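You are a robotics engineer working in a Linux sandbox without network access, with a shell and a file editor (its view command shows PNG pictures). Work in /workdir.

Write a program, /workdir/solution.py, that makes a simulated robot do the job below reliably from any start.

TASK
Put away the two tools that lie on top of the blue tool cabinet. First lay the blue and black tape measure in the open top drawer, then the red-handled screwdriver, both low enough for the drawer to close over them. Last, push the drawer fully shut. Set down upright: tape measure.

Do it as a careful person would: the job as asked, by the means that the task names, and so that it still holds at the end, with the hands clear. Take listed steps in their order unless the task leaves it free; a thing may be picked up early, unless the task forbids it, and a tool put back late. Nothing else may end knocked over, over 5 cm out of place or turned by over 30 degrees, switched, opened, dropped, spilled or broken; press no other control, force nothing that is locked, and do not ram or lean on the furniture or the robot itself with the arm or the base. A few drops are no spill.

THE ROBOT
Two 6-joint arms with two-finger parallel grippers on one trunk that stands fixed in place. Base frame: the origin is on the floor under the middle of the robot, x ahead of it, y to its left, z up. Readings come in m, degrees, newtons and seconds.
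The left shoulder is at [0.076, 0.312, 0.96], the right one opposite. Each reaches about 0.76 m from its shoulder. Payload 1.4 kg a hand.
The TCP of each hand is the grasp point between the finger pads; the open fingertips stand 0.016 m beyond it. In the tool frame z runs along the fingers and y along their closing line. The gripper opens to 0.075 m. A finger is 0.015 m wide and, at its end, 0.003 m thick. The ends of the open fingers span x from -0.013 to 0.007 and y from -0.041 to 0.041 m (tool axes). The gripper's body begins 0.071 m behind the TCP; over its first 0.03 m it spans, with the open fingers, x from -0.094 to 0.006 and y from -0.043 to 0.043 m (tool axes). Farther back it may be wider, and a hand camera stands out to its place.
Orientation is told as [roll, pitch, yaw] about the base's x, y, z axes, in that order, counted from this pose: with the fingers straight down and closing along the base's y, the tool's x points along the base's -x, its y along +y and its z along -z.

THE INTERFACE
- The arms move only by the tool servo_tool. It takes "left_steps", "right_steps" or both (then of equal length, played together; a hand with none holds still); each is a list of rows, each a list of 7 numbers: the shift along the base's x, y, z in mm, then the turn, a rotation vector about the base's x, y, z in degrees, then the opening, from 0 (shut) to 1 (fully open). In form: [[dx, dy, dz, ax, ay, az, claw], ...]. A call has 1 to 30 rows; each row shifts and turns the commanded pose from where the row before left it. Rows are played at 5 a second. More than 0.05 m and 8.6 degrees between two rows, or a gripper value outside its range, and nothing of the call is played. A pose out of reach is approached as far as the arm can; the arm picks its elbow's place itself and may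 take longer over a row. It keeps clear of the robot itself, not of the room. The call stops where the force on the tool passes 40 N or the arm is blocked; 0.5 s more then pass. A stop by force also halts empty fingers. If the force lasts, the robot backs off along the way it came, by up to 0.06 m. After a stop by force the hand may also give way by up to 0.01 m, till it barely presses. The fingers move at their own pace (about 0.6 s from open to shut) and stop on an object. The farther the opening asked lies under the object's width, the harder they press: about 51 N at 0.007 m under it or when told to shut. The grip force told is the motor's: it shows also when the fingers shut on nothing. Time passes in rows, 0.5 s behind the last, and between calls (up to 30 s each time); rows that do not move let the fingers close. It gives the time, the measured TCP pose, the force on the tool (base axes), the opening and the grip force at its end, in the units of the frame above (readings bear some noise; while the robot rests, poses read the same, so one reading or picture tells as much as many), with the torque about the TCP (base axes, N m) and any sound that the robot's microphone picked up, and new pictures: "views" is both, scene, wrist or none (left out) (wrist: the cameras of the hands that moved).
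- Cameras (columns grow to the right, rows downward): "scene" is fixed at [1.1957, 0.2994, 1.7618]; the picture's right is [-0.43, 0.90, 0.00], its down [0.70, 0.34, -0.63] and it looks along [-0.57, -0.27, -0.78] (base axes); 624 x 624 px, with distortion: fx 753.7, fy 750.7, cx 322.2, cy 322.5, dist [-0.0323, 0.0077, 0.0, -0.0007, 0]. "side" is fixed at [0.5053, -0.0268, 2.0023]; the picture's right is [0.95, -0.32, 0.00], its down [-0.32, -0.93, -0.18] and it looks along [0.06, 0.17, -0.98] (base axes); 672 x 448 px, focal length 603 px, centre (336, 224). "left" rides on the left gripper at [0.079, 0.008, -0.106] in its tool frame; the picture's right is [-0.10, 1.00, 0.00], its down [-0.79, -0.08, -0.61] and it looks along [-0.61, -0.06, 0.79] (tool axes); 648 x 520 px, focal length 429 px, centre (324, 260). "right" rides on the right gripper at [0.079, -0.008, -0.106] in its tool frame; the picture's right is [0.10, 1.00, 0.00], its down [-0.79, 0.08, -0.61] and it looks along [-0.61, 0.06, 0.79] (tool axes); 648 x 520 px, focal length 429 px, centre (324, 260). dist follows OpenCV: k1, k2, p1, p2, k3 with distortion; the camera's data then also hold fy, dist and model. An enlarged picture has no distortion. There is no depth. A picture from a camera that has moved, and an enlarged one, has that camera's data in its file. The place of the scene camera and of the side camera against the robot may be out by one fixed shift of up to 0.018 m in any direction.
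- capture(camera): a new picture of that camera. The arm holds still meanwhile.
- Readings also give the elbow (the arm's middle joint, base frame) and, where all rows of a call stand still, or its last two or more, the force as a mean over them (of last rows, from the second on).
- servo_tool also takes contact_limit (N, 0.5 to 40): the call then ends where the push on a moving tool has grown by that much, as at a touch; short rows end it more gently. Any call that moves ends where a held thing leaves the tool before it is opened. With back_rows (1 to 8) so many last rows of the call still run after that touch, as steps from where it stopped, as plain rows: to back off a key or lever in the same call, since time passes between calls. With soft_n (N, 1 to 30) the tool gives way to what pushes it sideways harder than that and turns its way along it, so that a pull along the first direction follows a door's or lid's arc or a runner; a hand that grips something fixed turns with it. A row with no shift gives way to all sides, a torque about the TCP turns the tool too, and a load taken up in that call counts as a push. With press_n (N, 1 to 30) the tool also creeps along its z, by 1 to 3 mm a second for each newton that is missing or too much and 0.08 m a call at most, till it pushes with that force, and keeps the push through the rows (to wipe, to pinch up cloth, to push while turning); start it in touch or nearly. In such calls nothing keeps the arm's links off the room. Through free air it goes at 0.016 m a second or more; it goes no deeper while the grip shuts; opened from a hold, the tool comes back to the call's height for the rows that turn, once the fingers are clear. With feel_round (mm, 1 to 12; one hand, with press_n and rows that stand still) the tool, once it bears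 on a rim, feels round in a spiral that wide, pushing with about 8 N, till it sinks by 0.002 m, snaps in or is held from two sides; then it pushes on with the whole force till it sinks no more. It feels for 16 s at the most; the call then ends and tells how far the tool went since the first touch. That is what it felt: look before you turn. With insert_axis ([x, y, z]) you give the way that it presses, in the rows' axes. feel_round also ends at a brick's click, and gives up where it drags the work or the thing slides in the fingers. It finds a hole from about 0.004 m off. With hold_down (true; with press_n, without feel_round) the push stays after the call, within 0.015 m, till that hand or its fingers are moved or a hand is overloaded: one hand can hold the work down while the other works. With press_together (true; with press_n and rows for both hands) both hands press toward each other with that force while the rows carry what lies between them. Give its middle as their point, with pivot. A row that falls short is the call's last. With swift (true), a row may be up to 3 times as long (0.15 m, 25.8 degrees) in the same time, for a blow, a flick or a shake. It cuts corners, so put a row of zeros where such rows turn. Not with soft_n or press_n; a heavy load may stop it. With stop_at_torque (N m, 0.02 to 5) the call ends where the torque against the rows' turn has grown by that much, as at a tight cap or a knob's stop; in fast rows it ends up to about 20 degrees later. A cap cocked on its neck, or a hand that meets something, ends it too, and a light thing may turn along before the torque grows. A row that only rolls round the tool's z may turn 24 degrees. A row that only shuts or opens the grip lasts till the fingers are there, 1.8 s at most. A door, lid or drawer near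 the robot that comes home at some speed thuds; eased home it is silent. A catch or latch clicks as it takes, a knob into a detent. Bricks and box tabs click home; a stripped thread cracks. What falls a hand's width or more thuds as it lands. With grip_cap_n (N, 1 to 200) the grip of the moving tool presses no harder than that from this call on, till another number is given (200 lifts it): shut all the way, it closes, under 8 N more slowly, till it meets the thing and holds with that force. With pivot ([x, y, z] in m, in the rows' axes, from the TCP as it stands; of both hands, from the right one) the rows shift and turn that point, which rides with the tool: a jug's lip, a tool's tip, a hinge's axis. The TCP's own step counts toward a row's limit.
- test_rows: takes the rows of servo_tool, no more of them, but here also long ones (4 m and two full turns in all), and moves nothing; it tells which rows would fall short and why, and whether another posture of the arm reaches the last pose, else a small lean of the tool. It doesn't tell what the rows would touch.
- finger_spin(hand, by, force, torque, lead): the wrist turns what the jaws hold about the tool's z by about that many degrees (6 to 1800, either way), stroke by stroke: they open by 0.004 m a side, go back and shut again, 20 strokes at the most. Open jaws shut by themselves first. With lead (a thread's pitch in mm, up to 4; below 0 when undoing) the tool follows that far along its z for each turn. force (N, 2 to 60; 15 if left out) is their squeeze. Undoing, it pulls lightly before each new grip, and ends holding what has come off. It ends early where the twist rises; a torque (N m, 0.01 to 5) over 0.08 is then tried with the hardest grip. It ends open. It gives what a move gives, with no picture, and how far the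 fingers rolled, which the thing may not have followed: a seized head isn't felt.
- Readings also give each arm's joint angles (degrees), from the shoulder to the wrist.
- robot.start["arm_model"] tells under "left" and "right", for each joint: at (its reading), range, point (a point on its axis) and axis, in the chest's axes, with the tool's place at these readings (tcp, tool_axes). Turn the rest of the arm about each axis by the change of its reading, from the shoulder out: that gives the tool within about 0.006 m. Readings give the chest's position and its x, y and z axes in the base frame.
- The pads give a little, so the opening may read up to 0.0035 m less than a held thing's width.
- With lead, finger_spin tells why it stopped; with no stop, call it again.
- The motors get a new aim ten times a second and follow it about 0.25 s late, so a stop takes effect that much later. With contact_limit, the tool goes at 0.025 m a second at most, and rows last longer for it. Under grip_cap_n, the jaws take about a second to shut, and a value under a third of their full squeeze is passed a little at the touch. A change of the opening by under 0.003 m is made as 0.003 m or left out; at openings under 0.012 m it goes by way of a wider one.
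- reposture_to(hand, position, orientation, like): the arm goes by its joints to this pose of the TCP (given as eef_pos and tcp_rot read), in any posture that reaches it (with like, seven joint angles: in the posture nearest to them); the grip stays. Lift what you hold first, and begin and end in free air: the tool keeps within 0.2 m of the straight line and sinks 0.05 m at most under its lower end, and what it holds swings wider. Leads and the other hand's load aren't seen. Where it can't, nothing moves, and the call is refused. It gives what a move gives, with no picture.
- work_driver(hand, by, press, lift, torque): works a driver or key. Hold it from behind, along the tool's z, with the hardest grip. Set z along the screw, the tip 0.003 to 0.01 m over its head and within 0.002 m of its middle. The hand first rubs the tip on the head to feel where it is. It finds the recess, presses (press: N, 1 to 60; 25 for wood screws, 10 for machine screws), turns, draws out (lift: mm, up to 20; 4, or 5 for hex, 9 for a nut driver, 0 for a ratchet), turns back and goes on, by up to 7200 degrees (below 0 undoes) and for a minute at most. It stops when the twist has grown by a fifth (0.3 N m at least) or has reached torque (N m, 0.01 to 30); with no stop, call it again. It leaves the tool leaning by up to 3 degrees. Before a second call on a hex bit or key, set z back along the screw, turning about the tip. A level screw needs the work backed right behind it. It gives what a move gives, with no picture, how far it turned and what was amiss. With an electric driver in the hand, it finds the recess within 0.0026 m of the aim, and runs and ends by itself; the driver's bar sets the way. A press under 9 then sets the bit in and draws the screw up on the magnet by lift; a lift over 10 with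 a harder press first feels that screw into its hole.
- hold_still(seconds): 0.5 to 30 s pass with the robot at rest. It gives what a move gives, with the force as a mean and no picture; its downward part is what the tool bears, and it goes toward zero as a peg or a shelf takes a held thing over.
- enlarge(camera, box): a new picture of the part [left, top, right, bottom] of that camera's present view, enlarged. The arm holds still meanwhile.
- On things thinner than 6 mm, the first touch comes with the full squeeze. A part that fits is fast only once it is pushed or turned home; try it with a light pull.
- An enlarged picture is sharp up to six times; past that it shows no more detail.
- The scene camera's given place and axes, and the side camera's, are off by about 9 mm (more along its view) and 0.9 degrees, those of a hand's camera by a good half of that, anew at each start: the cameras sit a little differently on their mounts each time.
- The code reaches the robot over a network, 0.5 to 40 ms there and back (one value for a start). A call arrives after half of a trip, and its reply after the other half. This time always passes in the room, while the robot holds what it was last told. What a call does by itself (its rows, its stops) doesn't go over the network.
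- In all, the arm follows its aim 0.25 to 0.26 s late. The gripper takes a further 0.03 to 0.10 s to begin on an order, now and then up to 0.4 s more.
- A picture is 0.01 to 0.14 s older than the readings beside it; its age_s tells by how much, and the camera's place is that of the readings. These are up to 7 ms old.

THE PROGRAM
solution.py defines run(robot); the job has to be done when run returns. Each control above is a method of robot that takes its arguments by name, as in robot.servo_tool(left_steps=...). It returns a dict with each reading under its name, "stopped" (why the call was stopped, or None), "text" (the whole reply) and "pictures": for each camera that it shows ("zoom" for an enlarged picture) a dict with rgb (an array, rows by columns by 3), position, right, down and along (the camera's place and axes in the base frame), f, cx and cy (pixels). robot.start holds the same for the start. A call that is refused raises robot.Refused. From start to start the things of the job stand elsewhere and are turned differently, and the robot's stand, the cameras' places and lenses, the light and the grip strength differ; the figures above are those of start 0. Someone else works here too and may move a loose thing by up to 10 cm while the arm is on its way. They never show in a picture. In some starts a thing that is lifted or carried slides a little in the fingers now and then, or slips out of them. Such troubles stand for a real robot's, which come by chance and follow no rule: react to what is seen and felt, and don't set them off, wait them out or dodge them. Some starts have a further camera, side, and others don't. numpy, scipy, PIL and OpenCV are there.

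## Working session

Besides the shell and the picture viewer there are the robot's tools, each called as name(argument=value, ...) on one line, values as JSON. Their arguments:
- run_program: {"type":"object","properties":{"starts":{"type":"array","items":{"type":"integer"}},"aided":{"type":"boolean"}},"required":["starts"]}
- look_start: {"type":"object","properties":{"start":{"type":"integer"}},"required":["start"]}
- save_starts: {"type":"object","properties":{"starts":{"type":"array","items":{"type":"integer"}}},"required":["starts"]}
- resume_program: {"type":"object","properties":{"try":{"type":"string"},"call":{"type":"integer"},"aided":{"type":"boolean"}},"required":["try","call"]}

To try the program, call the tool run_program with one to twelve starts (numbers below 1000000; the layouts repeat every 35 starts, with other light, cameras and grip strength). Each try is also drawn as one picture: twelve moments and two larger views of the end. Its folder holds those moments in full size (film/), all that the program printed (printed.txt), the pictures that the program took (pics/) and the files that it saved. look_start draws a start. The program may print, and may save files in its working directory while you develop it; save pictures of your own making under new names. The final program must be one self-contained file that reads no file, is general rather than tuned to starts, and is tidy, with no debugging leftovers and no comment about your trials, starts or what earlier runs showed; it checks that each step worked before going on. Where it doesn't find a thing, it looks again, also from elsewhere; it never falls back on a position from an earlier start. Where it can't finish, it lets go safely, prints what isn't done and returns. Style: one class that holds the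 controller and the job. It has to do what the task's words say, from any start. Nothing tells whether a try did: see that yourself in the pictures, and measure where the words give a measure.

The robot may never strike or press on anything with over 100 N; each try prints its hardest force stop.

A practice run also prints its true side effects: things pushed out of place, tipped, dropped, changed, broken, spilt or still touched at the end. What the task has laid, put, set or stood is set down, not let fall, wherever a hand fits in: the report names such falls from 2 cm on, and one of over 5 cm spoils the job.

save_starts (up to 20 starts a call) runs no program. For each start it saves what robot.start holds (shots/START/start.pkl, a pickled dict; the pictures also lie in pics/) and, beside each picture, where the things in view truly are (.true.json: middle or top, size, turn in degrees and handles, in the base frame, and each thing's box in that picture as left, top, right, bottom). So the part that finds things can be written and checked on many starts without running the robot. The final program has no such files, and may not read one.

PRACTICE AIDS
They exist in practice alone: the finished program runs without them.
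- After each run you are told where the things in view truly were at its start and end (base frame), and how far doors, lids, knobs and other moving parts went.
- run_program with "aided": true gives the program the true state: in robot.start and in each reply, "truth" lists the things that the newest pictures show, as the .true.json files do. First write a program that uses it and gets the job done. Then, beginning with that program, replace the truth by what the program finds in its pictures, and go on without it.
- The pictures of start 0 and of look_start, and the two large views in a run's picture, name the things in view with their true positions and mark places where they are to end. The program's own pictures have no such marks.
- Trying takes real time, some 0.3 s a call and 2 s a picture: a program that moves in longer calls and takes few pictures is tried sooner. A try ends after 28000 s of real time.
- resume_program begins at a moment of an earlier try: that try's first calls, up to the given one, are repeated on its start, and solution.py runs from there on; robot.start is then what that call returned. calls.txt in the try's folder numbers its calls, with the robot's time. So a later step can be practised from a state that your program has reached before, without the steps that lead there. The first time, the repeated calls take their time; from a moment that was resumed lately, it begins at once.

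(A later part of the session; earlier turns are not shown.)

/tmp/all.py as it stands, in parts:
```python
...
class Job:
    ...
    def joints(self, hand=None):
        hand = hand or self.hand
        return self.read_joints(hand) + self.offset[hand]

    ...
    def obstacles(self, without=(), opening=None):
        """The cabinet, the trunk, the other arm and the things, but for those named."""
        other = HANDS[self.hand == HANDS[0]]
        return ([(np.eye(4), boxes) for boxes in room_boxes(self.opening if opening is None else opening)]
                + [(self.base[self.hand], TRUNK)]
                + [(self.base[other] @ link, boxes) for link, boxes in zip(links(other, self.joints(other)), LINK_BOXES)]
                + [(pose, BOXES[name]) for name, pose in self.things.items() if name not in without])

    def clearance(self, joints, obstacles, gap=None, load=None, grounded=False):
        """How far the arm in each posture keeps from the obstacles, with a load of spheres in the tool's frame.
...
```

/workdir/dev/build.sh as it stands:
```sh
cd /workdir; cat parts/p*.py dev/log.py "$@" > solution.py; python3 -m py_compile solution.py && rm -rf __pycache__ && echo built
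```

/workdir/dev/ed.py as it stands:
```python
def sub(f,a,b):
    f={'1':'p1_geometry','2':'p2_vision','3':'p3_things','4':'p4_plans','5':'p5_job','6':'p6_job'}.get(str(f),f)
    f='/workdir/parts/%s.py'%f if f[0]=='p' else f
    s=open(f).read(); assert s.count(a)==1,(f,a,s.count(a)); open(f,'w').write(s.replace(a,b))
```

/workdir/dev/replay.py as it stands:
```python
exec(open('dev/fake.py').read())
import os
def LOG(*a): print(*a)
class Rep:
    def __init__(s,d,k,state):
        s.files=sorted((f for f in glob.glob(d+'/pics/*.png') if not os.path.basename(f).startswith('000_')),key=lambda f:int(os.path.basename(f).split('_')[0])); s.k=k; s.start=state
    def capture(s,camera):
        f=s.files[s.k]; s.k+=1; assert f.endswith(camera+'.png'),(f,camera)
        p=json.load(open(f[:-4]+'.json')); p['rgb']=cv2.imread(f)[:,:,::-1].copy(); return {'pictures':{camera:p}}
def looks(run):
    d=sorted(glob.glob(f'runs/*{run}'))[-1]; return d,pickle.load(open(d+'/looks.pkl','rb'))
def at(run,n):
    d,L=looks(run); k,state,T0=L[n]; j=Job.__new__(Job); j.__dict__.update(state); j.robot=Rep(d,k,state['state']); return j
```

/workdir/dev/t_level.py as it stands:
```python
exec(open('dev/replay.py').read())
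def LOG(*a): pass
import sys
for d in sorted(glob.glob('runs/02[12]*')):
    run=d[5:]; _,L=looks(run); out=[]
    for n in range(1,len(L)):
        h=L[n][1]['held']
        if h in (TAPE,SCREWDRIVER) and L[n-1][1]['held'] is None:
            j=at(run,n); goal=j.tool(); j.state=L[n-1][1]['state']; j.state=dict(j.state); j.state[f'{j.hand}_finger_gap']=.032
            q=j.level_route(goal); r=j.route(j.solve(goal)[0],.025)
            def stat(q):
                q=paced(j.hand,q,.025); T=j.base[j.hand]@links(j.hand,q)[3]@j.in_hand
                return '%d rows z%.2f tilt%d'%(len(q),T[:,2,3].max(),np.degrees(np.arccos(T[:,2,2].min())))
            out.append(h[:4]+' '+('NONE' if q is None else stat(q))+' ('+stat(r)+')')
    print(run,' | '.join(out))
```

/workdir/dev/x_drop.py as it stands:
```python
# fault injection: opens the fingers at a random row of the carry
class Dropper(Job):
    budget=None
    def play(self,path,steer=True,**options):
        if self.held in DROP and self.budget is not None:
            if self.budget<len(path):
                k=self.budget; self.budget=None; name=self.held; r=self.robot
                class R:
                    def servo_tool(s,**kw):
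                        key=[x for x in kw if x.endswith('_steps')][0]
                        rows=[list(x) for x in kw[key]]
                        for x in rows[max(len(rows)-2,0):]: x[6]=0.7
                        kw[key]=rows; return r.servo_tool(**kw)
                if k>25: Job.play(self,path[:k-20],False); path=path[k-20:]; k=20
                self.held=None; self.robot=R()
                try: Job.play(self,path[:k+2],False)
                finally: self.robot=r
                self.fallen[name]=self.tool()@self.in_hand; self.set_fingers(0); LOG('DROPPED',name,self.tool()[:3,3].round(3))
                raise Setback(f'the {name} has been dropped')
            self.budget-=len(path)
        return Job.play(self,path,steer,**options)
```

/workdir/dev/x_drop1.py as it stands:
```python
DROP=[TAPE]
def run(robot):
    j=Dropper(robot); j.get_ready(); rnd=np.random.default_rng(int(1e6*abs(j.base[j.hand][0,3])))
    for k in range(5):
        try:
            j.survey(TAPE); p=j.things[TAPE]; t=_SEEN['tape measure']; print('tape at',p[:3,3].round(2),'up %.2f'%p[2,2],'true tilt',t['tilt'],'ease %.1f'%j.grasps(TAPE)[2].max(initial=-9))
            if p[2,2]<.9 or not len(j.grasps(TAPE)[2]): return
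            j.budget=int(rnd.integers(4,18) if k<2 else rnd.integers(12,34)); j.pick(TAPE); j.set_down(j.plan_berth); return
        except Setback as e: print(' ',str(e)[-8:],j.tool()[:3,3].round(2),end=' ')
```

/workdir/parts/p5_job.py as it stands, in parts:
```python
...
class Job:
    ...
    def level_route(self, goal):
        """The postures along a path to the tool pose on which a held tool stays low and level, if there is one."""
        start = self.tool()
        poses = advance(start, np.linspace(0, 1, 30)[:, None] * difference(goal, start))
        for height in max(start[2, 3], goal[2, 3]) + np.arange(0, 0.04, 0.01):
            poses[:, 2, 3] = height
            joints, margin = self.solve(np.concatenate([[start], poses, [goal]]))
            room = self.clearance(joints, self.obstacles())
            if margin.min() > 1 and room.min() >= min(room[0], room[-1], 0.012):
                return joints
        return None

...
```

```bash
cd /workdir && export OMP_NUM_THREADS=1 OPENBLAS_NUM_THREADS=1 && python3 - <<'EOF'
exec(open('dev/ed.py').read())
sub(5,'''            room = self.clearance(joints, self.obstacles())
            if margin.min() > 1 and room.min() >= min(room[0], room[-1], 0.012):
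''','''            if margin[1:-1].min() > 1 and self.clearance(joints[1:-1], self.obstacles()).min() > 0.018:
''')
EOF
python3 dev/t_level.py | cut -c1-130 | sed 's/ rows//g'; bash dev/build.sh dev/x_drop.py dev/x_drop1.py
```

```text
021_start18 tape 16 z1.06 tilt0 (17 z1.09 tilt10) | scre 16 z1.03 tilt0 (16 z1.05 tilt4)
021_start19 tape 18 z1.05 tilt5 (18 z1.07 tilt5) | scre 17 z1.03 tilt0 (17 z1.05 tilt2)
021_start3 tape 25 z1.05 tilt5 (26 z1.06 tilt8) | scre 22 z1.03 tilt0 (22 z1.06 tilt6)
021_start4 tape 14 z1.07 tilt0 (13 z1.07 tilt2) | scre NONE (30 z1.05 tilt5)
021_start5 tape 21 z1.05 tilt5 (26 z1.14 tilt15) | scre NONE (21 z1.03 tilt1)
021_start6 tape NONE (31 z1.08 tilt4) | scre 24 z1.03 tilt7 (23 z1.03 tilt7)
021_start7 tape NONE (25 z1.06 tilt8) | scre 19 z1.03 tilt0 (19 z1.03 tilt5)
022_start37 tape 29 z1.06 tilt0 (28 z1.06 tilt7) | scre 24 z1.04 tilt0 (24 z1.04 tilt3)
022_start38 tape 23 z1.05 tilt0 (24 z1.10 tilt9) | scre 16 z1.03 tilt0 (15 z1.03 tilt4)
022_start39 tape 12 z1.06 tilt0 (11 z1.07 tilt3) | scre NONE (25 z1.09 tilt11)
022_start42 tape 29 z1.05 tilt0 (29 z1.10 tilt8)
022_start43 tape NONE (26 z1.08 tilt9) | scre 18 z1.02 tilt0 (20 z1.07 tilt11)
022_start44 tape 10 z1.05 tilt0 (10 z1.07 tilt5) | scre 22 z1.03 tilt0 (21 z1.03 tilt5)
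022_start45 tape 15 z1.05 tilt0 (18 z1.11 tilt8) | scre 21 z1.02 tilt0 (21 z1.07 tilt8)
022_start50 tape 26 z1.05 tilt0 (25 z1.08 tilt7) | scre 18 z1.03 tilt0 (19 z1.07 tilt8)
built
```

run_program(starts=[35,38,48,53,44], aided=true)

```text
start 35: the program ran to its end; ended at 99 s after 74 calls; force stops 0; side effects: tape measure tipped; tape measure was dropped, not set down; tape measure was let fall 18 cm into its place; picture: runs/024_start35/film.png
truly, at the start (base frame, m): tape measure middle [0.545, 0.239, 0.993], turned 145.0 degrees; top tool cabinet drawer inside top [0.65, 0.051, 0.852], turned 0.0 degrees; cross screwdriver middle [0.82, 0.252, 0.975], turned -18.0 degrees; top tool cabinet drawer middle [0.65, -0.039, 0.872], slid to 0.3 (shut 0.0, open 0.375); pencil middle [0.498, -0.107, 0.856], turned 0.0 degrees; ruler middle [0.576, 0.008, 0.854], turned 16.0 degrees; hex key middle [0.476, 0.155, 0.855], turned 5.0 degrees
truly, at the end (base frame, m): tape measure middle [0.39, 0.072, 0.868], turned -173.0 degrees; top tool cabinet drawer inside top [0.65, 0.051, 0.852], turned 0.0 degrees; cross screwdriver middle [0.82, 0.252, 0.975], turned -18.0 degrees; top tool cabinet drawer middle [0.65, -0.039, 0.872], slid to 0.3002 (shut 0.0, open 0.375); hex key middle [0.476, 0.154, 0.855], turned 5.0 degrees; pencil middle [0.498, -0.107, 0.856], turned 0.0 degrees; ruler middle [0.576, 0.008, 0.854], turned 16.0 degrees; second tool cabinet drawer middle [0.65, 0.261, 0.779], slid to 0.0 (shut 0.0, open 0.375)
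truly, parts that move: top tool cabinet drawer slides from 0 (shut) to 375 (open) mm: 300 at the start, 300 to 300.2 on the way, 300.2 at the end; second tool cabinet drawer slides from 0 (shut) to 375 (open) mm: 0 at the start, 0 to 0 on the way, 0 at the end; third tool cabinet drawer slides from 0 (shut) to 375 (open) mm: 0 at the start, 0 to 0 on the way, 0 at the end; fourth tool cabinet drawer slides from 0 (shut) to 375 (open) mm: 0 at the start, 0 to 0 on the way, 0 at the end
tape at [-0.11  0.11  0.99] up 1.00 true tilt 1 ease 2.2
   dropped [-0.13  0.13  1.07] tape at [-0.15  0.13  0.99] up 1.00 true tilt 1 ease 2.2
   dropped [-0.17  0.1   1.07] tape at [-0.18  0.13  0.99] up 1.00 true tilt 1 ease 2.3
   dropped [-0.22 -0.02  1.06] tape at [-0.26 -0.06  0.87] up -0.00 true tilt 90 ease -9.0

start 38: the program ran to its end; ended at 93 s after 69 calls; force stops 0; side effects: tape measure tipped; tape measure was dropped, not set down; tape measure was let fall 8 cm into its place; picture: runs/024_start38/film.png
truly, at the start (base frame, m): tape measure middle [0.37, 0.512, 0.993], turned 151.0 degrees; top tool cabinet drawer inside top [0.6, 0.351, 0.852], turned 0.0 degrees; cross screwdriver middle [0.584, 0.567, 0.975], turned -153.0 degrees; top tool cabinet drawer middle [0.6, 0.261, 0.872], slid to 0.3 (shut 0.0, open 0.375); hex key middle [0.426, 0.455, 0.855], turned 5.0 degrees
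truly, at the end (base frame, m): tape measure middle [0.328, 0.535, 0.976], turned -171.0 degrees; top tool cabinet drawer inside top [0.6, 0.351, 0.852], turned 0.0 degrees; cross screwdriver middle [0.584, 0.567, 0.975], turned -153.0 degrees; top tool cabinet drawer middle [0.6, 0.261, 0.872], slid to 0.3 (shut 0.0, open 0.375); hex key middle [0.426, 0.455, 0.855], turned 5.0 degrees; ruler middle [0.526, 0.308, 0.854], turned 16.0 degrees; pencil middle [0.448, 0.193, 0.856], turned 0.0 degrees
truly, parts that move: top tool cabinet drawer slides from 0 (shut) to 375 (open) mm: 300 at the start, 300 to 300 on the way, 300 at the end
tape at [-0.23  0.08  0.99] up 1.00 true tilt 1 ease 1.8
   dropped [-0.23  0.05  1.06] tape at [-0.26  0.07  0.99] up 1.00 true tilt 1 ease 2.0
   dropped [-0.28  0.07  1.07] tape at [-0.28  0.09  0.99] up 1.00 true tilt 1 ease -0.0
   dropped [-0.26  0.02  1.06] tape at [-0.27  0.11  0.98] up 0.00 true tilt 90 ease -9.0

start 48: the program ran to its end; ended at 113 s after 74 calls; force stops 0; side effects: tape measure tipped; tape measure was dropped, not set down; tape measure was let fall 17 cm into its place; picture: runs/024_start48/film.png
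truly, at the start (base frame, m): tape measure middle [0.007, 0.649, 0.993], turned -120.0 degrees; top tool cabinet drawer inside top [0.389, 0.672, 0.852], turned 45.0 degrees; cross screwdriver middle [0.146, 1.02, 0.975], turned -83.0 degrees; top tool cabinet drawer middle [0.453, 0.608, 0.872], slid to 0.3012 (shut 0.0, open 0.375); pencil middle [0.393, 0.453, 0.856], turned 45.0 degrees; ruler middle [0.367, 0.589, 0.854], turned 61.0 degrees
truly, at the end (base frame, m): tape measure middle [0.444, 0.639, 0.868], turned -99.0 degrees; top tool cabinet drawer inside top [0.389, 0.672, 0.852], turned 45.0 degrees; cross screwdriver middle [0.146, 1.02, 0.975], turned -83.0 degrees; top tool cabinet drawer middle [0.453, 0.608, 0.872], slid to 0.3013 (shut 0.0, open 0.375); ruler middle [0.34, 0.618, 0.854], turned 68.0 degrees; third tool cabinet drawer middle [0.24, 0.821, 0.685], slid to 0.0 (shut 0.0, open 0.375)
truly, parts that move: top tool cabinet drawer slides from 0 (shut) to 375 (open) mm: 301.2 at the start, 301.2 to 301.3 on the way, 301.3 at the end; third tool cabinet drawer slides from 0 (shut) to 375 (open) mm: 0 at the start, 0 to 0 on the way, 0 at the end
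tape at [-0.29  0.17  0.99] up 1.00 true tilt 1 ease 2.3
   dropped [-0.25  0.03  1.06] tape at [-0.27  0.06  0.99] up 1.00 true tilt 1 ease 2.2
   dropped [-0.28  0.04  1.07] tape at [-0.28  0.06  0.99] up 1.00 true tilt 1 ease 2.3
   dropped [-0.   -0.16  1.03] tape at [ 0.02 -0.15  0.87] up -0.00 true tilt 90 ease -9.0

start 53: the program ran to its end; ended at 191 s after 160 calls; force stops 0; side effects: tape measure tipped; tape measure on the floor; tape measure was dropped, not set down; picture: runs/024_start53/film.png
truly, at the start (base frame, m): tape measure middle [0.55, 0.257, 0.993], turned -52.0 degrees; top tool cabinet drawer inside top [0.602, -0.105, 0.852], turned -45.0 degrees; cross screwdriver middle [0.693, 0.02, 0.975], turned -35.0 degrees; top tool cabinet drawer middle [0.538, -0.169, 0.872], slid to 0.3 (shut 0.0, open 0.375); pencil middle [0.383, -0.11, 0.856], turned -45.0 degrees; hex key middle [0.552, 0.091, 0.855], turned -40.0 degrees; ruler middle [0.519, -0.083, 0.854], turned -29.0 degrees
truly, at the end (base frame, m): top tool cabinet drawer inside top [0.602, -0.105, 0.852], turned -45.0 degrees; cross screwdriver middle [0.693, 0.02, 0.975], turned -35.0 degrees; top tool cabinet drawer middle [0.538, -0.169, 0.872], slid to 0.3 (shut 0.0, open 0.375); pencil middle [0.383, -0.11, 0.856], turned -45.0 degrees; ruler middle [0.519, -0.083, 0.854], turned -29.0 degrees; hex key middle [0.552, 0.091, 0.855], turned -40.0 degrees
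truly, parts that move: top tool cabinet drawer slides from 0 (shut) to 375 (open) mm: 300 at the start, 300 to 300 on the way, 300 at the end; second tool cabinet drawer slides from 0 (shut) to 375 (open) mm: 0 at the start, 0 to 0 on the way, 0 at the end
tape at [-0.29  0.14  0.99] up 1.00 true tilt 1 ease 2.1
   dropped [-0.32  0.11  1.06]    be seen [-0.46  0.07  1.22]    be seen [-0.35 -0.1   1.09]    be seen [-0.29 -0.06  1.16]    be seen [-0.43  0.04  1.15]

start 44: the program ran to its end; ended at 59 s after 38 calls; force stops 0; side effects: tape measure tipped; tape measure was dropped, not set down; tape measure was let fall 7 cm into its place; picture: runs/024_start44/film.png
truly, at the start (base frame, m): tape measure middle [0.493, 0.234, 0.993], turned -159.0 degrees; top tool cabinet drawer inside top [0.65, 0.101, 0.852], turned 0.0 degrees; cross screwdriver middle [0.835, 0.33, 0.975], turned 108.0 degrees; top tool cabinet drawer middle [0.65, 0.011, 0.872], slid to 0.3 (shut 0.0, open 0.375); pencil middle [0.498, -0.057, 0.856], turned 0.0 degrees; hex key middle [0.476, 0.205, 0.855], turned 5.0 degrees; ruler middle [0.576, 0.058, 0.854], turned 16.0 degrees
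truly, at the end (base frame, m): tape measure middle [0.442, 0.289, 0.976], turned -158.0 degrees; top tool cabinet drawer inside top [0.65, 0.101, 0.852], turned 0.0 degrees; cross screwdriver middle [0.835, 0.33, 0.975], turned 108.0 degrees; top tool cabinet drawer middle [0.65, 0.011, 0.872], slid to 0.3 (shut 0.0, open 0.375); hex key middle [0.476, 0.205, 0.855], turned 5.0 degrees; pencil middle [0.498, -0.057, 0.856], turned 0.0 degrees; ruler middle [0.576, 0.058, 0.854], turned 16.0 degrees; second tool cabinet drawer middle [0.65, 0.311, 0.779], slid to 0.0 (shut 0.0, open 0.375)
truly, parts that move: top tool cabinet drawer slides from 0 (shut) to 375 (open) mm: 300 at the start, 300 to 300 on the way, 300 at the end; second tool cabinet drawer slides from 0 (shut) to 375 (open) mm: 0 at the start, 0 to 0 on the way, 0 at the end; third tool cabinet drawer slides from 0 (shut) to 375 (open) mm: 0 at the start, 0 to 0 on the way, 0 at the end; fourth tool cabinet drawer slides from 0 (shut) to 375 (open) mm: 0 at the start, 0 to 0 on the way, 0 at the end
tape at [-0.15  0.05  0.99] up 1.00 true tilt 1 ease 2.1
   dropped [-0.2  -0.    1.08] tape at [-0.21  0.11  0.98] up -0.00 true tilt 90 ease -9.0
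```

```bash
cd /workdir; ls; wc -l parts/* dev/build.sh dev/log.py; cat dev/build.sh
```

```text
dev
parts
pics
runs
shots
solution.py
start0
view
   233 parts/p1_geometry.py
   284 parts/p2_vision.py
   212 parts/p3_things.py
   179 parts/p4_plans.py
   362 parts/p5_job.py
   499 parts/p6_job.py
     1 dev/build.sh
    56 dev/log.py
  1826 total
cd /workdir; cat parts/p*.py dev/log.py "$@" > solution.py; python3 -m py_compile solution.py && rm -rf __pycache__ && echo built
```

```bash
cd /workdir; cat parts/p5_job.py
```

```text
# ---------------------------------------------------------------- the job

class Setback(Exception):
    """A step has not worked; the job looks again and goes on from what it then sees."""


class Job:
    """The controller of the arms and cameras, and the job that is done with them."""

    def __init__(self, robot):
        self.robot, self.state = robot, robot.start
        self.random = np.random.default_rng(0)
        self.hand = HANDS[0]                                   # the hand that is at work
        self.base = {}                                         # the robot's pose, as each arm has it
        self.offset = {hand: np.zeros(6) for hand in HANDS}    # true joint angles less those read
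        self.mount = {hand: np.eye(4) for hand in HANDS}       # true pose of the hand's camera in its given one
        self.lead = {hand: np.zeros(6) for hand in HANDS}      # how far the command runs ahead for friction
        self.command = {hand: links(hand, self.read_joints(hand))[3] for hand in HANDS}
        self.claw = {hand: 1.0 for hand in HANDS}
        self.calibrated = set()
        self.cameras = {}                                      # true poses of the fixed cameras
        self.opening = None                                    # how far the drawer stands out
        self.things = {}                                       # poses of the things that lie about
        self.fallen = {}                                       # where things slipped out that still lie as they fell
        self.held, self.in_hand = None, None                   # what the hand holds, and its pose in the tool
        self.taken_from = None                                 # where that lay
        self.ruler_home, self.borrowed = np.eye(4), False      # where the ruler belongs, and whether it is away
        self.firm = False                                      # whether it lies deep enough in the fingers for raking
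        self.leeway = ROOMY                                    # the least room that a plan may leave
        self.raked = {TAPE: 0, SCREWDRIVER: 0}                 # how many strokes each thing has had
        self.stroke = STROKE_LOW                               # the stroke that was planned last

    # ------------------------------------------------------------ where the arm is and may go

    def read_joints(self, hand):
        return np.delete(np.array(self.state[f'{hand}_joint angles'], float), 2)

    def joints(self, hand=None):
        hand = hand or self.hand
        return self.read_joints(hand) + self.offset[hand]

    def tool(self):
        return self.base[self.hand] @ links(self.hand, self.joints())[3]

    def gap(self, hand=None):
        return self.state[f'{hand or self.hand}_finger_gap']

    def solve(self, poses):
        return joints_for(self.hand, inverse(self.base[self.hand]) @ poses, self.offset[self.hand])

    def obstacles(self, without=(), opening=None):
        """The cabinet, the trunk, the other arm and the things, but for those named."""
        other = HANDS[self.hand == HANDS[0]]
        return ([(np.eye(4), boxes) for boxes in room_boxes(self.opening if opening is None else opening)]
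                + [(self.base[self.hand], TRUNK)]
                + [(self.base[other] @ link, boxes) for link, boxes in zip(links(other, self.joints(other)), LINK_BOXES)]
                + [(pose, BOXES[name]) for name, pose in self.things.items() if name not in without])

    def clearance(self, joints, obstacles, gap=None, load=None, grounded=False):
        """How far the arm in each posture keeps from the obstacles, with a load of spheres in the tool's frame.

        Grounded fingers and loads may come close to the first obstacle, the surfaces that things lie on."""
        base = self.base[self.hand]
        parts = arm_parts(self.hand, joints, self.gap() if gap is None else gap, base)
        if load is None and self.held:
            load = moved_spheres(self.in_hand, CARRIED[self.held])
        low = parts[:2] + ([] if load is None else [moved_spheres(base @ links(self.hand, joints)[3], load)])
        return np.minimum(gaps(np.concatenate(low, -2), obstacles[grounded:]).min(-1),
                          gaps(np.concatenate(parts[2:], -2), obstacles).min(-1))

    def merit(self, paths, obstacles, gap, load=None):
        """Rates each path of tool poses by its room to the joints' limits and to obstacles; -inf if it has too little."""
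        joints, margin = self.solve(paths)
        margin, room = margin.min(-1), np.zeros(len(paths))
        possible = np.flatnonzero(margin > 3)
        for batch in np.array_split(possible, len(possible) // 200 + 1):
            room[batch] = self.clearance(joints[batch], obstacles, gap, load, True).min(-1, initial=1)
        return np.where(room > self.leeway, np.minimum(margin, 12) / 12 + np.minimum(room, 0.025) / 0.0125, -np.inf)

    def postures(self, count, margin):
        """Random postures over the cabinet and its drawer that keep that far from everything."""
        axis = carry(inverse(self.base[self.hand]), [(0, 0, TOP)])[0] - YAW_AXIS[self.hand]
        facing = MIRROR[self.hand] * np.degrees(np.arctan2(axis[1], axis[0]))
        joints = self.random.uniform((facing - 40, -20, 30, -50, 35, -100), (facing + 40, 55, 130, 82, 145, 100),
                                     (count, 6))
        tools = self.base[self.hand] @ links(self.hand, joints)[3]
        joints = joints[(tools[:, 2, 3] > TOP) & (tools[:, 2, 3] < 1.25) & (tools[:, 2, 2] < 0.3)]
        return joints[self.clearance(joints, self.obstacles()) > margin]

    def route(self, goal, margin):
        """The corners of a free path in joint space from where the arm is to the goal."""
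        obstacles, ends = self.obstacles(), np.array([self.joints(), goal])
        room = self.clearance(ends, obstacles) - 0.003

        def free(one, other):
            path = np.linspace(one, other, int(np.abs(other - one).max() / 1.5) + 2)
            from_ends = np.abs(path[:, None] - ends).max(2)
            return (self.clearance(path, obstacles) > np.minimum((room + 0.0005 * from_ends).min(1), margin)).all()

        if free(*ends):
            return ends
        between = ends[0] + self.random.uniform(0, 1, (500, 1)) * (ends[1] - ends[0])
        between = between + self.random.normal(size=(500, 6)) * self.random.uniform(3, 18, (500, 1))
        between = between[self.solve(self.base[self.hand] @ links(self.hand, between)[3])[1] > 3]
        nodes = np.vstack([ends, between[self.clearance(between, obstacles) > margin][:120], self.postures(150, margin)])
        lengths, proven = np.linalg.norm(nodes[:, None] - nodes, axis=2) + 10, set()
        for _ in range(400):
            before, order = shortest_path(lengths, indices=1, return_predecessors=True)[1], [0]
            while before[order[-1]] >= 0:
                order.append(before[order[-1]])
            if len(order) == 1:
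                break
            for edge in zip(order, order[1:]):
                if edge not in proven and not free(*nodes[list(edge)]):
                    lengths[edge] = lengths[edge[::-1]] = np.inf
                    break
                proven.add(edge)
            else:
                return nodes[order]
        raise Setback('there is no free way for the arm')

    # ------------------------------------------------------------ moving

    def play(self, path, steer=True, **options):
        """Moves the arm through the postures, one a row; tells whether a touch has stopped it.

        In free air it steers: how far the arm then falls short is made up for in later moves."""
        hand, last, rows, aims = self.hand, self.joints(), [], []
        for joints in path:
            self.lead[hand] = np.clip(self.lead[hand] + 3 * (joints - last), -FRICTION, FRICTION)
            last, aim = joints, links(hand, joints - self.offset[hand] + self.lead[hand])[3]
            step = difference(aim, self.command[hand])
            count = int(max(np.linalg.norm(step[:3]) / 0.14, np.linalg.norm(step[3:]) / 0.047)) + 1
            rows += [(np.r_[1000 * step[3:], np.degrees(step[:3])] / count).tolist() + [self.claw[hand]]] * count
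            self.command[hand] = aim
        for first in range(0, len(rows), 30):
            self.state = self.robot.servo_tool(**{f'{hand}_steps': rows[first:first + 30]}, **options)
            short = any('out of reach' in key for key in self.state)
            LOG('  play', len(rows), options or '', 'tcp', self.tool()[:3, 3].round(4), 'err', (1000 * difference(self.tool(), self.base[hand] @ links(hand, last)[3])[3:]).round(1), 'F', self.state[f'{hand}_force'], 'gap', self.gap(), EXTRA(self.state))
            if self.state['stopped'] or short:
                self.lead[hand] = np.zeros(6)
                self.command[hand] = links(hand, self.read_joints(hand))[3]
                self.check_grip()
                if 'contact_limit' not in options or short:
                    raise Setback(f"the arm has not got through: {self.state['stopped'] or 'out of reach'}")
                return True
        if steer:
            trailing = difference(links(hand, self.read_joints(hand) + self.lead[hand])[3], self.command[hand])
            self.command[hand] = advance(self.command[hand], 0.7 * trailing)
        self.check_grip()
        return False

    def check_grip(self):
        if self.held and self.gap() < 0.02:
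            name, self.held = self.held, None
            self.fallen[name] = self.tool() @ self.in_hand
            self.note_ruler()
            raise Setback(f'the {name} has slipped out of the fingers')

    def level_route(self, goal):
        """The postures along a path to the tool pose on which a held tool stays low and level, if there is one."""
        start = self.tool()
        poses = advance(start, np.linspace(0, 1, 30)[:, None] * difference(goal, start))
        for height in max(start[2, 3], goal[2, 3]) + np.arange(0, 0.04, 0.01):
            poses[:, 2, 3] = height
            joints, margin = self.solve(np.concatenate([[start], poses, [goal]]))
            if margin[1:-1].min() > 1 and self.clearance(joints[1:-1], self.obstacles()).min() > 0.018:
                return joints
        return None

    def travel(self, goal, margin=0.025):
        """Goes round whatever is in the way to a tool pose, or to a posture."""
        corners = self.level_route(goal) if self.held in (TAPE, SCREWDRIVER) else None
        LOG('  level', corners is not None) if self.held in (TAPE, SCREWDRIVER) else 0
        if corners is None:
            corners = self.route(self.solve(goal)[0] if np.ndim(goal) == 2 else goal, margin)
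        self.play(paced(self.hand, corners, 0.025 if self.held else 0.035))

    def glide(self, pose, pace=0.015, **options):
        """Goes to the tool pose in a straight line; tells whether a touch has stopped it."""
        start = self.tool()
        step = difference(pose, start)
        count = int(max(np.linalg.norm(step[3:]), 0.25 * np.linalg.norm(step[:3])) / pace) + 1
        joints, margin = self.solve(advance(start, np.arange(1, count + 1)[:, None] / count * step))
        if margin[-1] < -3:
            raise Setback('a pose is out of reach')
        return self.play(joints, **options)

    def settle(self, pose, pace=0.015, tolerance=0.003):
        """Goes to the tool pose in a straight line, and makes up for what the soft joints fall short."""
        for _ in range(4):
            self.glide(pose, pace)
            miss = difference(pose, self.tool())
            if np.linalg.norm(miss[3:]) < tolerance and np.linalg.norm(miss[:3]) < 0.02:
                break

    def feel(self, pose, depth, way=SINKING, lag=0.008):
        """Steps that way to the pose and at most depth beyond, till the hand lags; gives how far short of it it is.

        The joints also stick in free air, so the lag has to be the greater, the earlier it comes."""
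        short = (pose - self.tool())[:3, 3] @ way
        for left in np.arange(short - 0.006, -depth, -0.005):
            struck = self.play([self.solve(shift(*-left * way) @ pose)[0]], steer=False, contact_limit=30)
            short = (pose - self.tool())[:3, 3] @ way
            LOG('  sink', round(left, 4), round(short - left, 4))
            if struck or short - left > lag + np.clip(0.6 * short, 0, 0.01):
                break
        LOG('touch', round(short, 4), 'lag', round(short - left, 4), (1000 * difference(self.tool(), pose)[3:]).round(1))
        return short

    def set_fingers(self, gap):
        self.claw[self.hand] = min(gap / OPEN, 1.0)
        self.state = self.robot.servo_tool(**{f'{self.hand}_steps': [[0.0] * 6 + [self.claw[self.hand]]] * 3})
        LOG('  fingers', gap, self.gap(), self.state[f'{self.hand}_finger_force'], EXTRA(self.state))

    # ------------------------------------------------------------ looking

    def picture(self, camera):
        """A new view from that camera, with the arms marked in it."""
        reply = self.robot.capture(camera=camera)
        LOGSTATE(self, reply)
        view = view_of(reply['pictures'][camera])
        if camera in HANDS:
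            view['joints'] = self.read_joints(camera)
            view['in_tool'] = inverse(links(camera, view['joints'])[3]) @ view['given']
            view['pose'] = self.tool() @ view['in_tool']
            cover(view, arm_parts(camera, self.joints(), self.gap(), self.base[camera])[:3], 0.007)
            view['pose'] = view['pose'] @ self.mount[camera]
        elif camera in self.cameras:
            view['pose'] = self.cameras[camera]
        for hand in set(HANDS) - {camera}:
            cover(view, arm_parts(hand, self.joints(hand), self.gap(hand), self.base.get(hand, np.eye(4))), 0.008)
        return view

    def outline(self, view):
        return cabinet_outline(view, self.opening)

    def look(self):
        """New views from the fixed cameras and the working hand's, ready to find things in."""
        LOGLOOK(self)
        views = [self.picture(camera) for camera in (*self.cameras, self.hand)]
        edges_only = self.without(views[-1], [self.held] if self.held else [])
        register(edges_only, self.outline, (4, 2), edges_only['pose'], (0.2, 0.2, 0.2, 0.002, 0.002, 0.002))
        LOG('look', round(edges_only['share'], 2), edges_only['count'], (difference(edges_only['pose'], views[-1]['pose']) * np.repeat([57.3, 1000], 3)).round(1))
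        if edges_only['share'] > 0.6:
            views[-1]['pose'] = edges_only['pose']
        for view in views:
            prepare(view, self.opening)
        return views

    def without(self, view, names):
        """The view, with the named things marked as hiding what is behind them."""
        view = dict(view, hidden=view['hidden'].copy())
        poses = dict(self.things, **({self.held: self.tool() @ self.in_hand} if self.held else {}))
        cover(view, [moved_spheres(poses[name], BODY[name]) for name in names if name in poses], 0.007)
        return view

    def find_cabinet(self):
        """Finds the cabinet, and with it the true poses of the fixed cameras."""
        names = [camera for camera in self.robot.start['pictures'] if camera not in HANDS]
        for attempt in range(4):
            views, fits = [self.picture(camera) for camera in names], []
            for guess in np.concatenate([cabinet_guesses(view, (4 + 2 * attempt) // len(views)) for view in views]):
                fits.append((*fit_cabinet(views, guess, self.random), [dict(view) for view in views]))
            agreement, self.opening, views = max(fits, key=lambda fit: fit[0])
            LOG('cabinet', round(agreement), self.opening, [round(view['share'], 2) for view in views])
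            good = {name: view for name, view in zip(names, views) if view['share'] > 0.7 and view['count'] > 80}
            if good:
                break
            self.step_aside()
        else:
            raise Setback('the cabinet cannot be found')
        middle = shift(0, 0, TOP)
        places = np.array([place_of(view['given'] @ inverse(view['pose']) @ middle) for view in good.values()])
        places[:, 2] = places[0, 2] + wrap(places[:, 2] - places[0, 2])
        self.base = {hand: inverse(flat(places.mean(0))) for hand in HANDS}
        self.cameras = {name: view['pose'] for name, view in good.items()}

    def step_aside(self):
        """Raises both hands a little and draws them in, out of the fixed cameras' way."""
        for self.hand in HANDS:
            joints = self.joints()
            tool = links(self.hand, joints)[3]
            high = joints_for(self.hand, shift(0, 0, max(1.02 - tool[2, 3], 0)) @ tool)[0]
            self.play(paced(self.hand, [joints, high, np.r_[high[0], max(high[1] - 12, -30), high[2:]]], 0.02))

    def rise(self):
        """Lifts the hand straight up, above the cabinet's top."""
        tool = self.tool()
        poses = raised(tool, np.arange(0, 1.03 - tool[2, 3], 0.005))
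        poses = poses[self.solve(poses)[1] > 1]
        if len(poses):
            self.glide(poses[-1], 0.02)

    def vantages(self, points):
        """Postures that keep well clear of everything, and which of the points the hand's camera has in view from each."""
        view = self.without(self.picture(self.hand), [self.held] if self.held else [])
        joints = self.postures(5000, 0.03 if self.hand in self.calibrated else 0.055)
        cameras = self.base[self.hand] @ links(self.hand, joints)[3] @ view['in_tool'] @ self.mount[self.hand]
        return joints, cameras, in_picture(view, points, cameras)

    def calibrate(self):
        """Looks at the cabinet from several postures, to learn where the hand and its camera truly are."""
        a = HALF_WIDTH
        along, y = grid(np.linspace(-a, a, 14), (0, DEPTH, -self.opening))
        x, across_top = grid((-a, a), np.linspace(0, DEPTH, 12))
        points = np.c_[np.r_[along, x], np.r_[y, across_top], np.r_[np.where(y < 0, 0.925, RIM), np.full(len(x), RIM)]]
        joints, cameras, seen = self.vantages(points)
        worth = np.sqrt(seen[:, :len(y)].sum(1) * seen[:, len(y):].sum(1)) * np.clip(cameras[:, 2, 3] - TOP, 0, 0.18)
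        novelty, views = np.full(len(joints), 60.0), []
        for _ in range(14):
            choice = joints[(worth * novelty ** 0.7).argmax()]
            novelty = np.minimum(novelty, np.linalg.norm((joints - choice) * (1.2, 1, 0.7, 0.7, 1, 0.5), axis=1))
            self.travel(choice, 0.045)
            view = self.picture(self.hand)
            align(view, self.outline, view['pose'], self.tool()[:3, 3], (2.2, 2.2, 2.2, 0.012, 0.012, 0.008), self.random)
            register(view, self.outline, (5, 3), view['pose'], (1, 1, 1, 0.008, 0.008, 0.008))
            LOG('calib', choice.round(), round(view['share'], 2), view['count'])
            views += [view] if view['share'] > 0.7 and view['count'] > 70 else []
            if len(views) >= 7 and self.adjust(views):
                self.calibrated.add(self.hand)
                return
        raise Setback("the hand's camera does not make out the cabinet")

    def adjust(self, views):
        """Fits the robot's pose, the joints' offsets, the camera's mount and the opening to the hand's views."""
        hand, base, opening, middle = self.hand, self.base[self.hand], self.opening, shift(0, 0, TOP)
        scale = np.r_[np.radians((0.5, 0.5, 1)), 0.02, 0.02, 0.004, (0.4, 1, 1, 2, 1.5, 3),
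                      np.radians((0.4, 0.4, 0.4)), 0.004, 0.004, 0.007, 0.005]
        read, in_tool = (np.array([view[key] for view in views]) for key in ('joints', 'in_tool'))

        def model(numbers):
            values = numbers * scale
            return middle @ nudge(values[:6]) @ inverse(middle) @ base, values[6:12], nudge(values[12:18]), values[18]

        def cameras(numbers):
            robot, offset, mount, _ = model(numbers)
            return robot @ links(hand, read + offset)[3] @ in_tool @ mount

        def errors(numbers, width):
            misses = []
            for view, camera in zip(views, cameras(numbers)):
                points, *found = view['edges']
                drawn_out = np.outer(points[:, 1] < -0.05, (0, model(numbers)[3], 0))
                misses.append(edge_errors(view, (points - drawn_out, *found), camera))
            return np.r_[0.3 * softened(np.concatenate(misses), width), numbers]

        numbers = np.zeros(len(scale))
        for width, reach in ((20, 0), (5, 0), (1.5, 6), (1.2, 4), (1.2, 3)):
            numbers = least_squares(errors, numbers, max_nfev=12, args=(width,)).x
            for view, camera in zip(views, cameras(numbers)):
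                if reach:
                    view['pose'] = camera
                    match_edges(view, self.outline, reach)
        shares = [view['share'] for view in views]
        LOG('adjust', np.round(shares, 2), (numbers * scale * np.r_[[57.3] * 3, [1000] * 3, [1] * 6, [57.3] * 3, [1000] * 4]).round(1))
        if np.median(shares) < 0.6:
            return False
        self.base[hand], self.offset[hand], self.mount[hand], further = model(numbers)
        self.opening = opening + further
        return True
```

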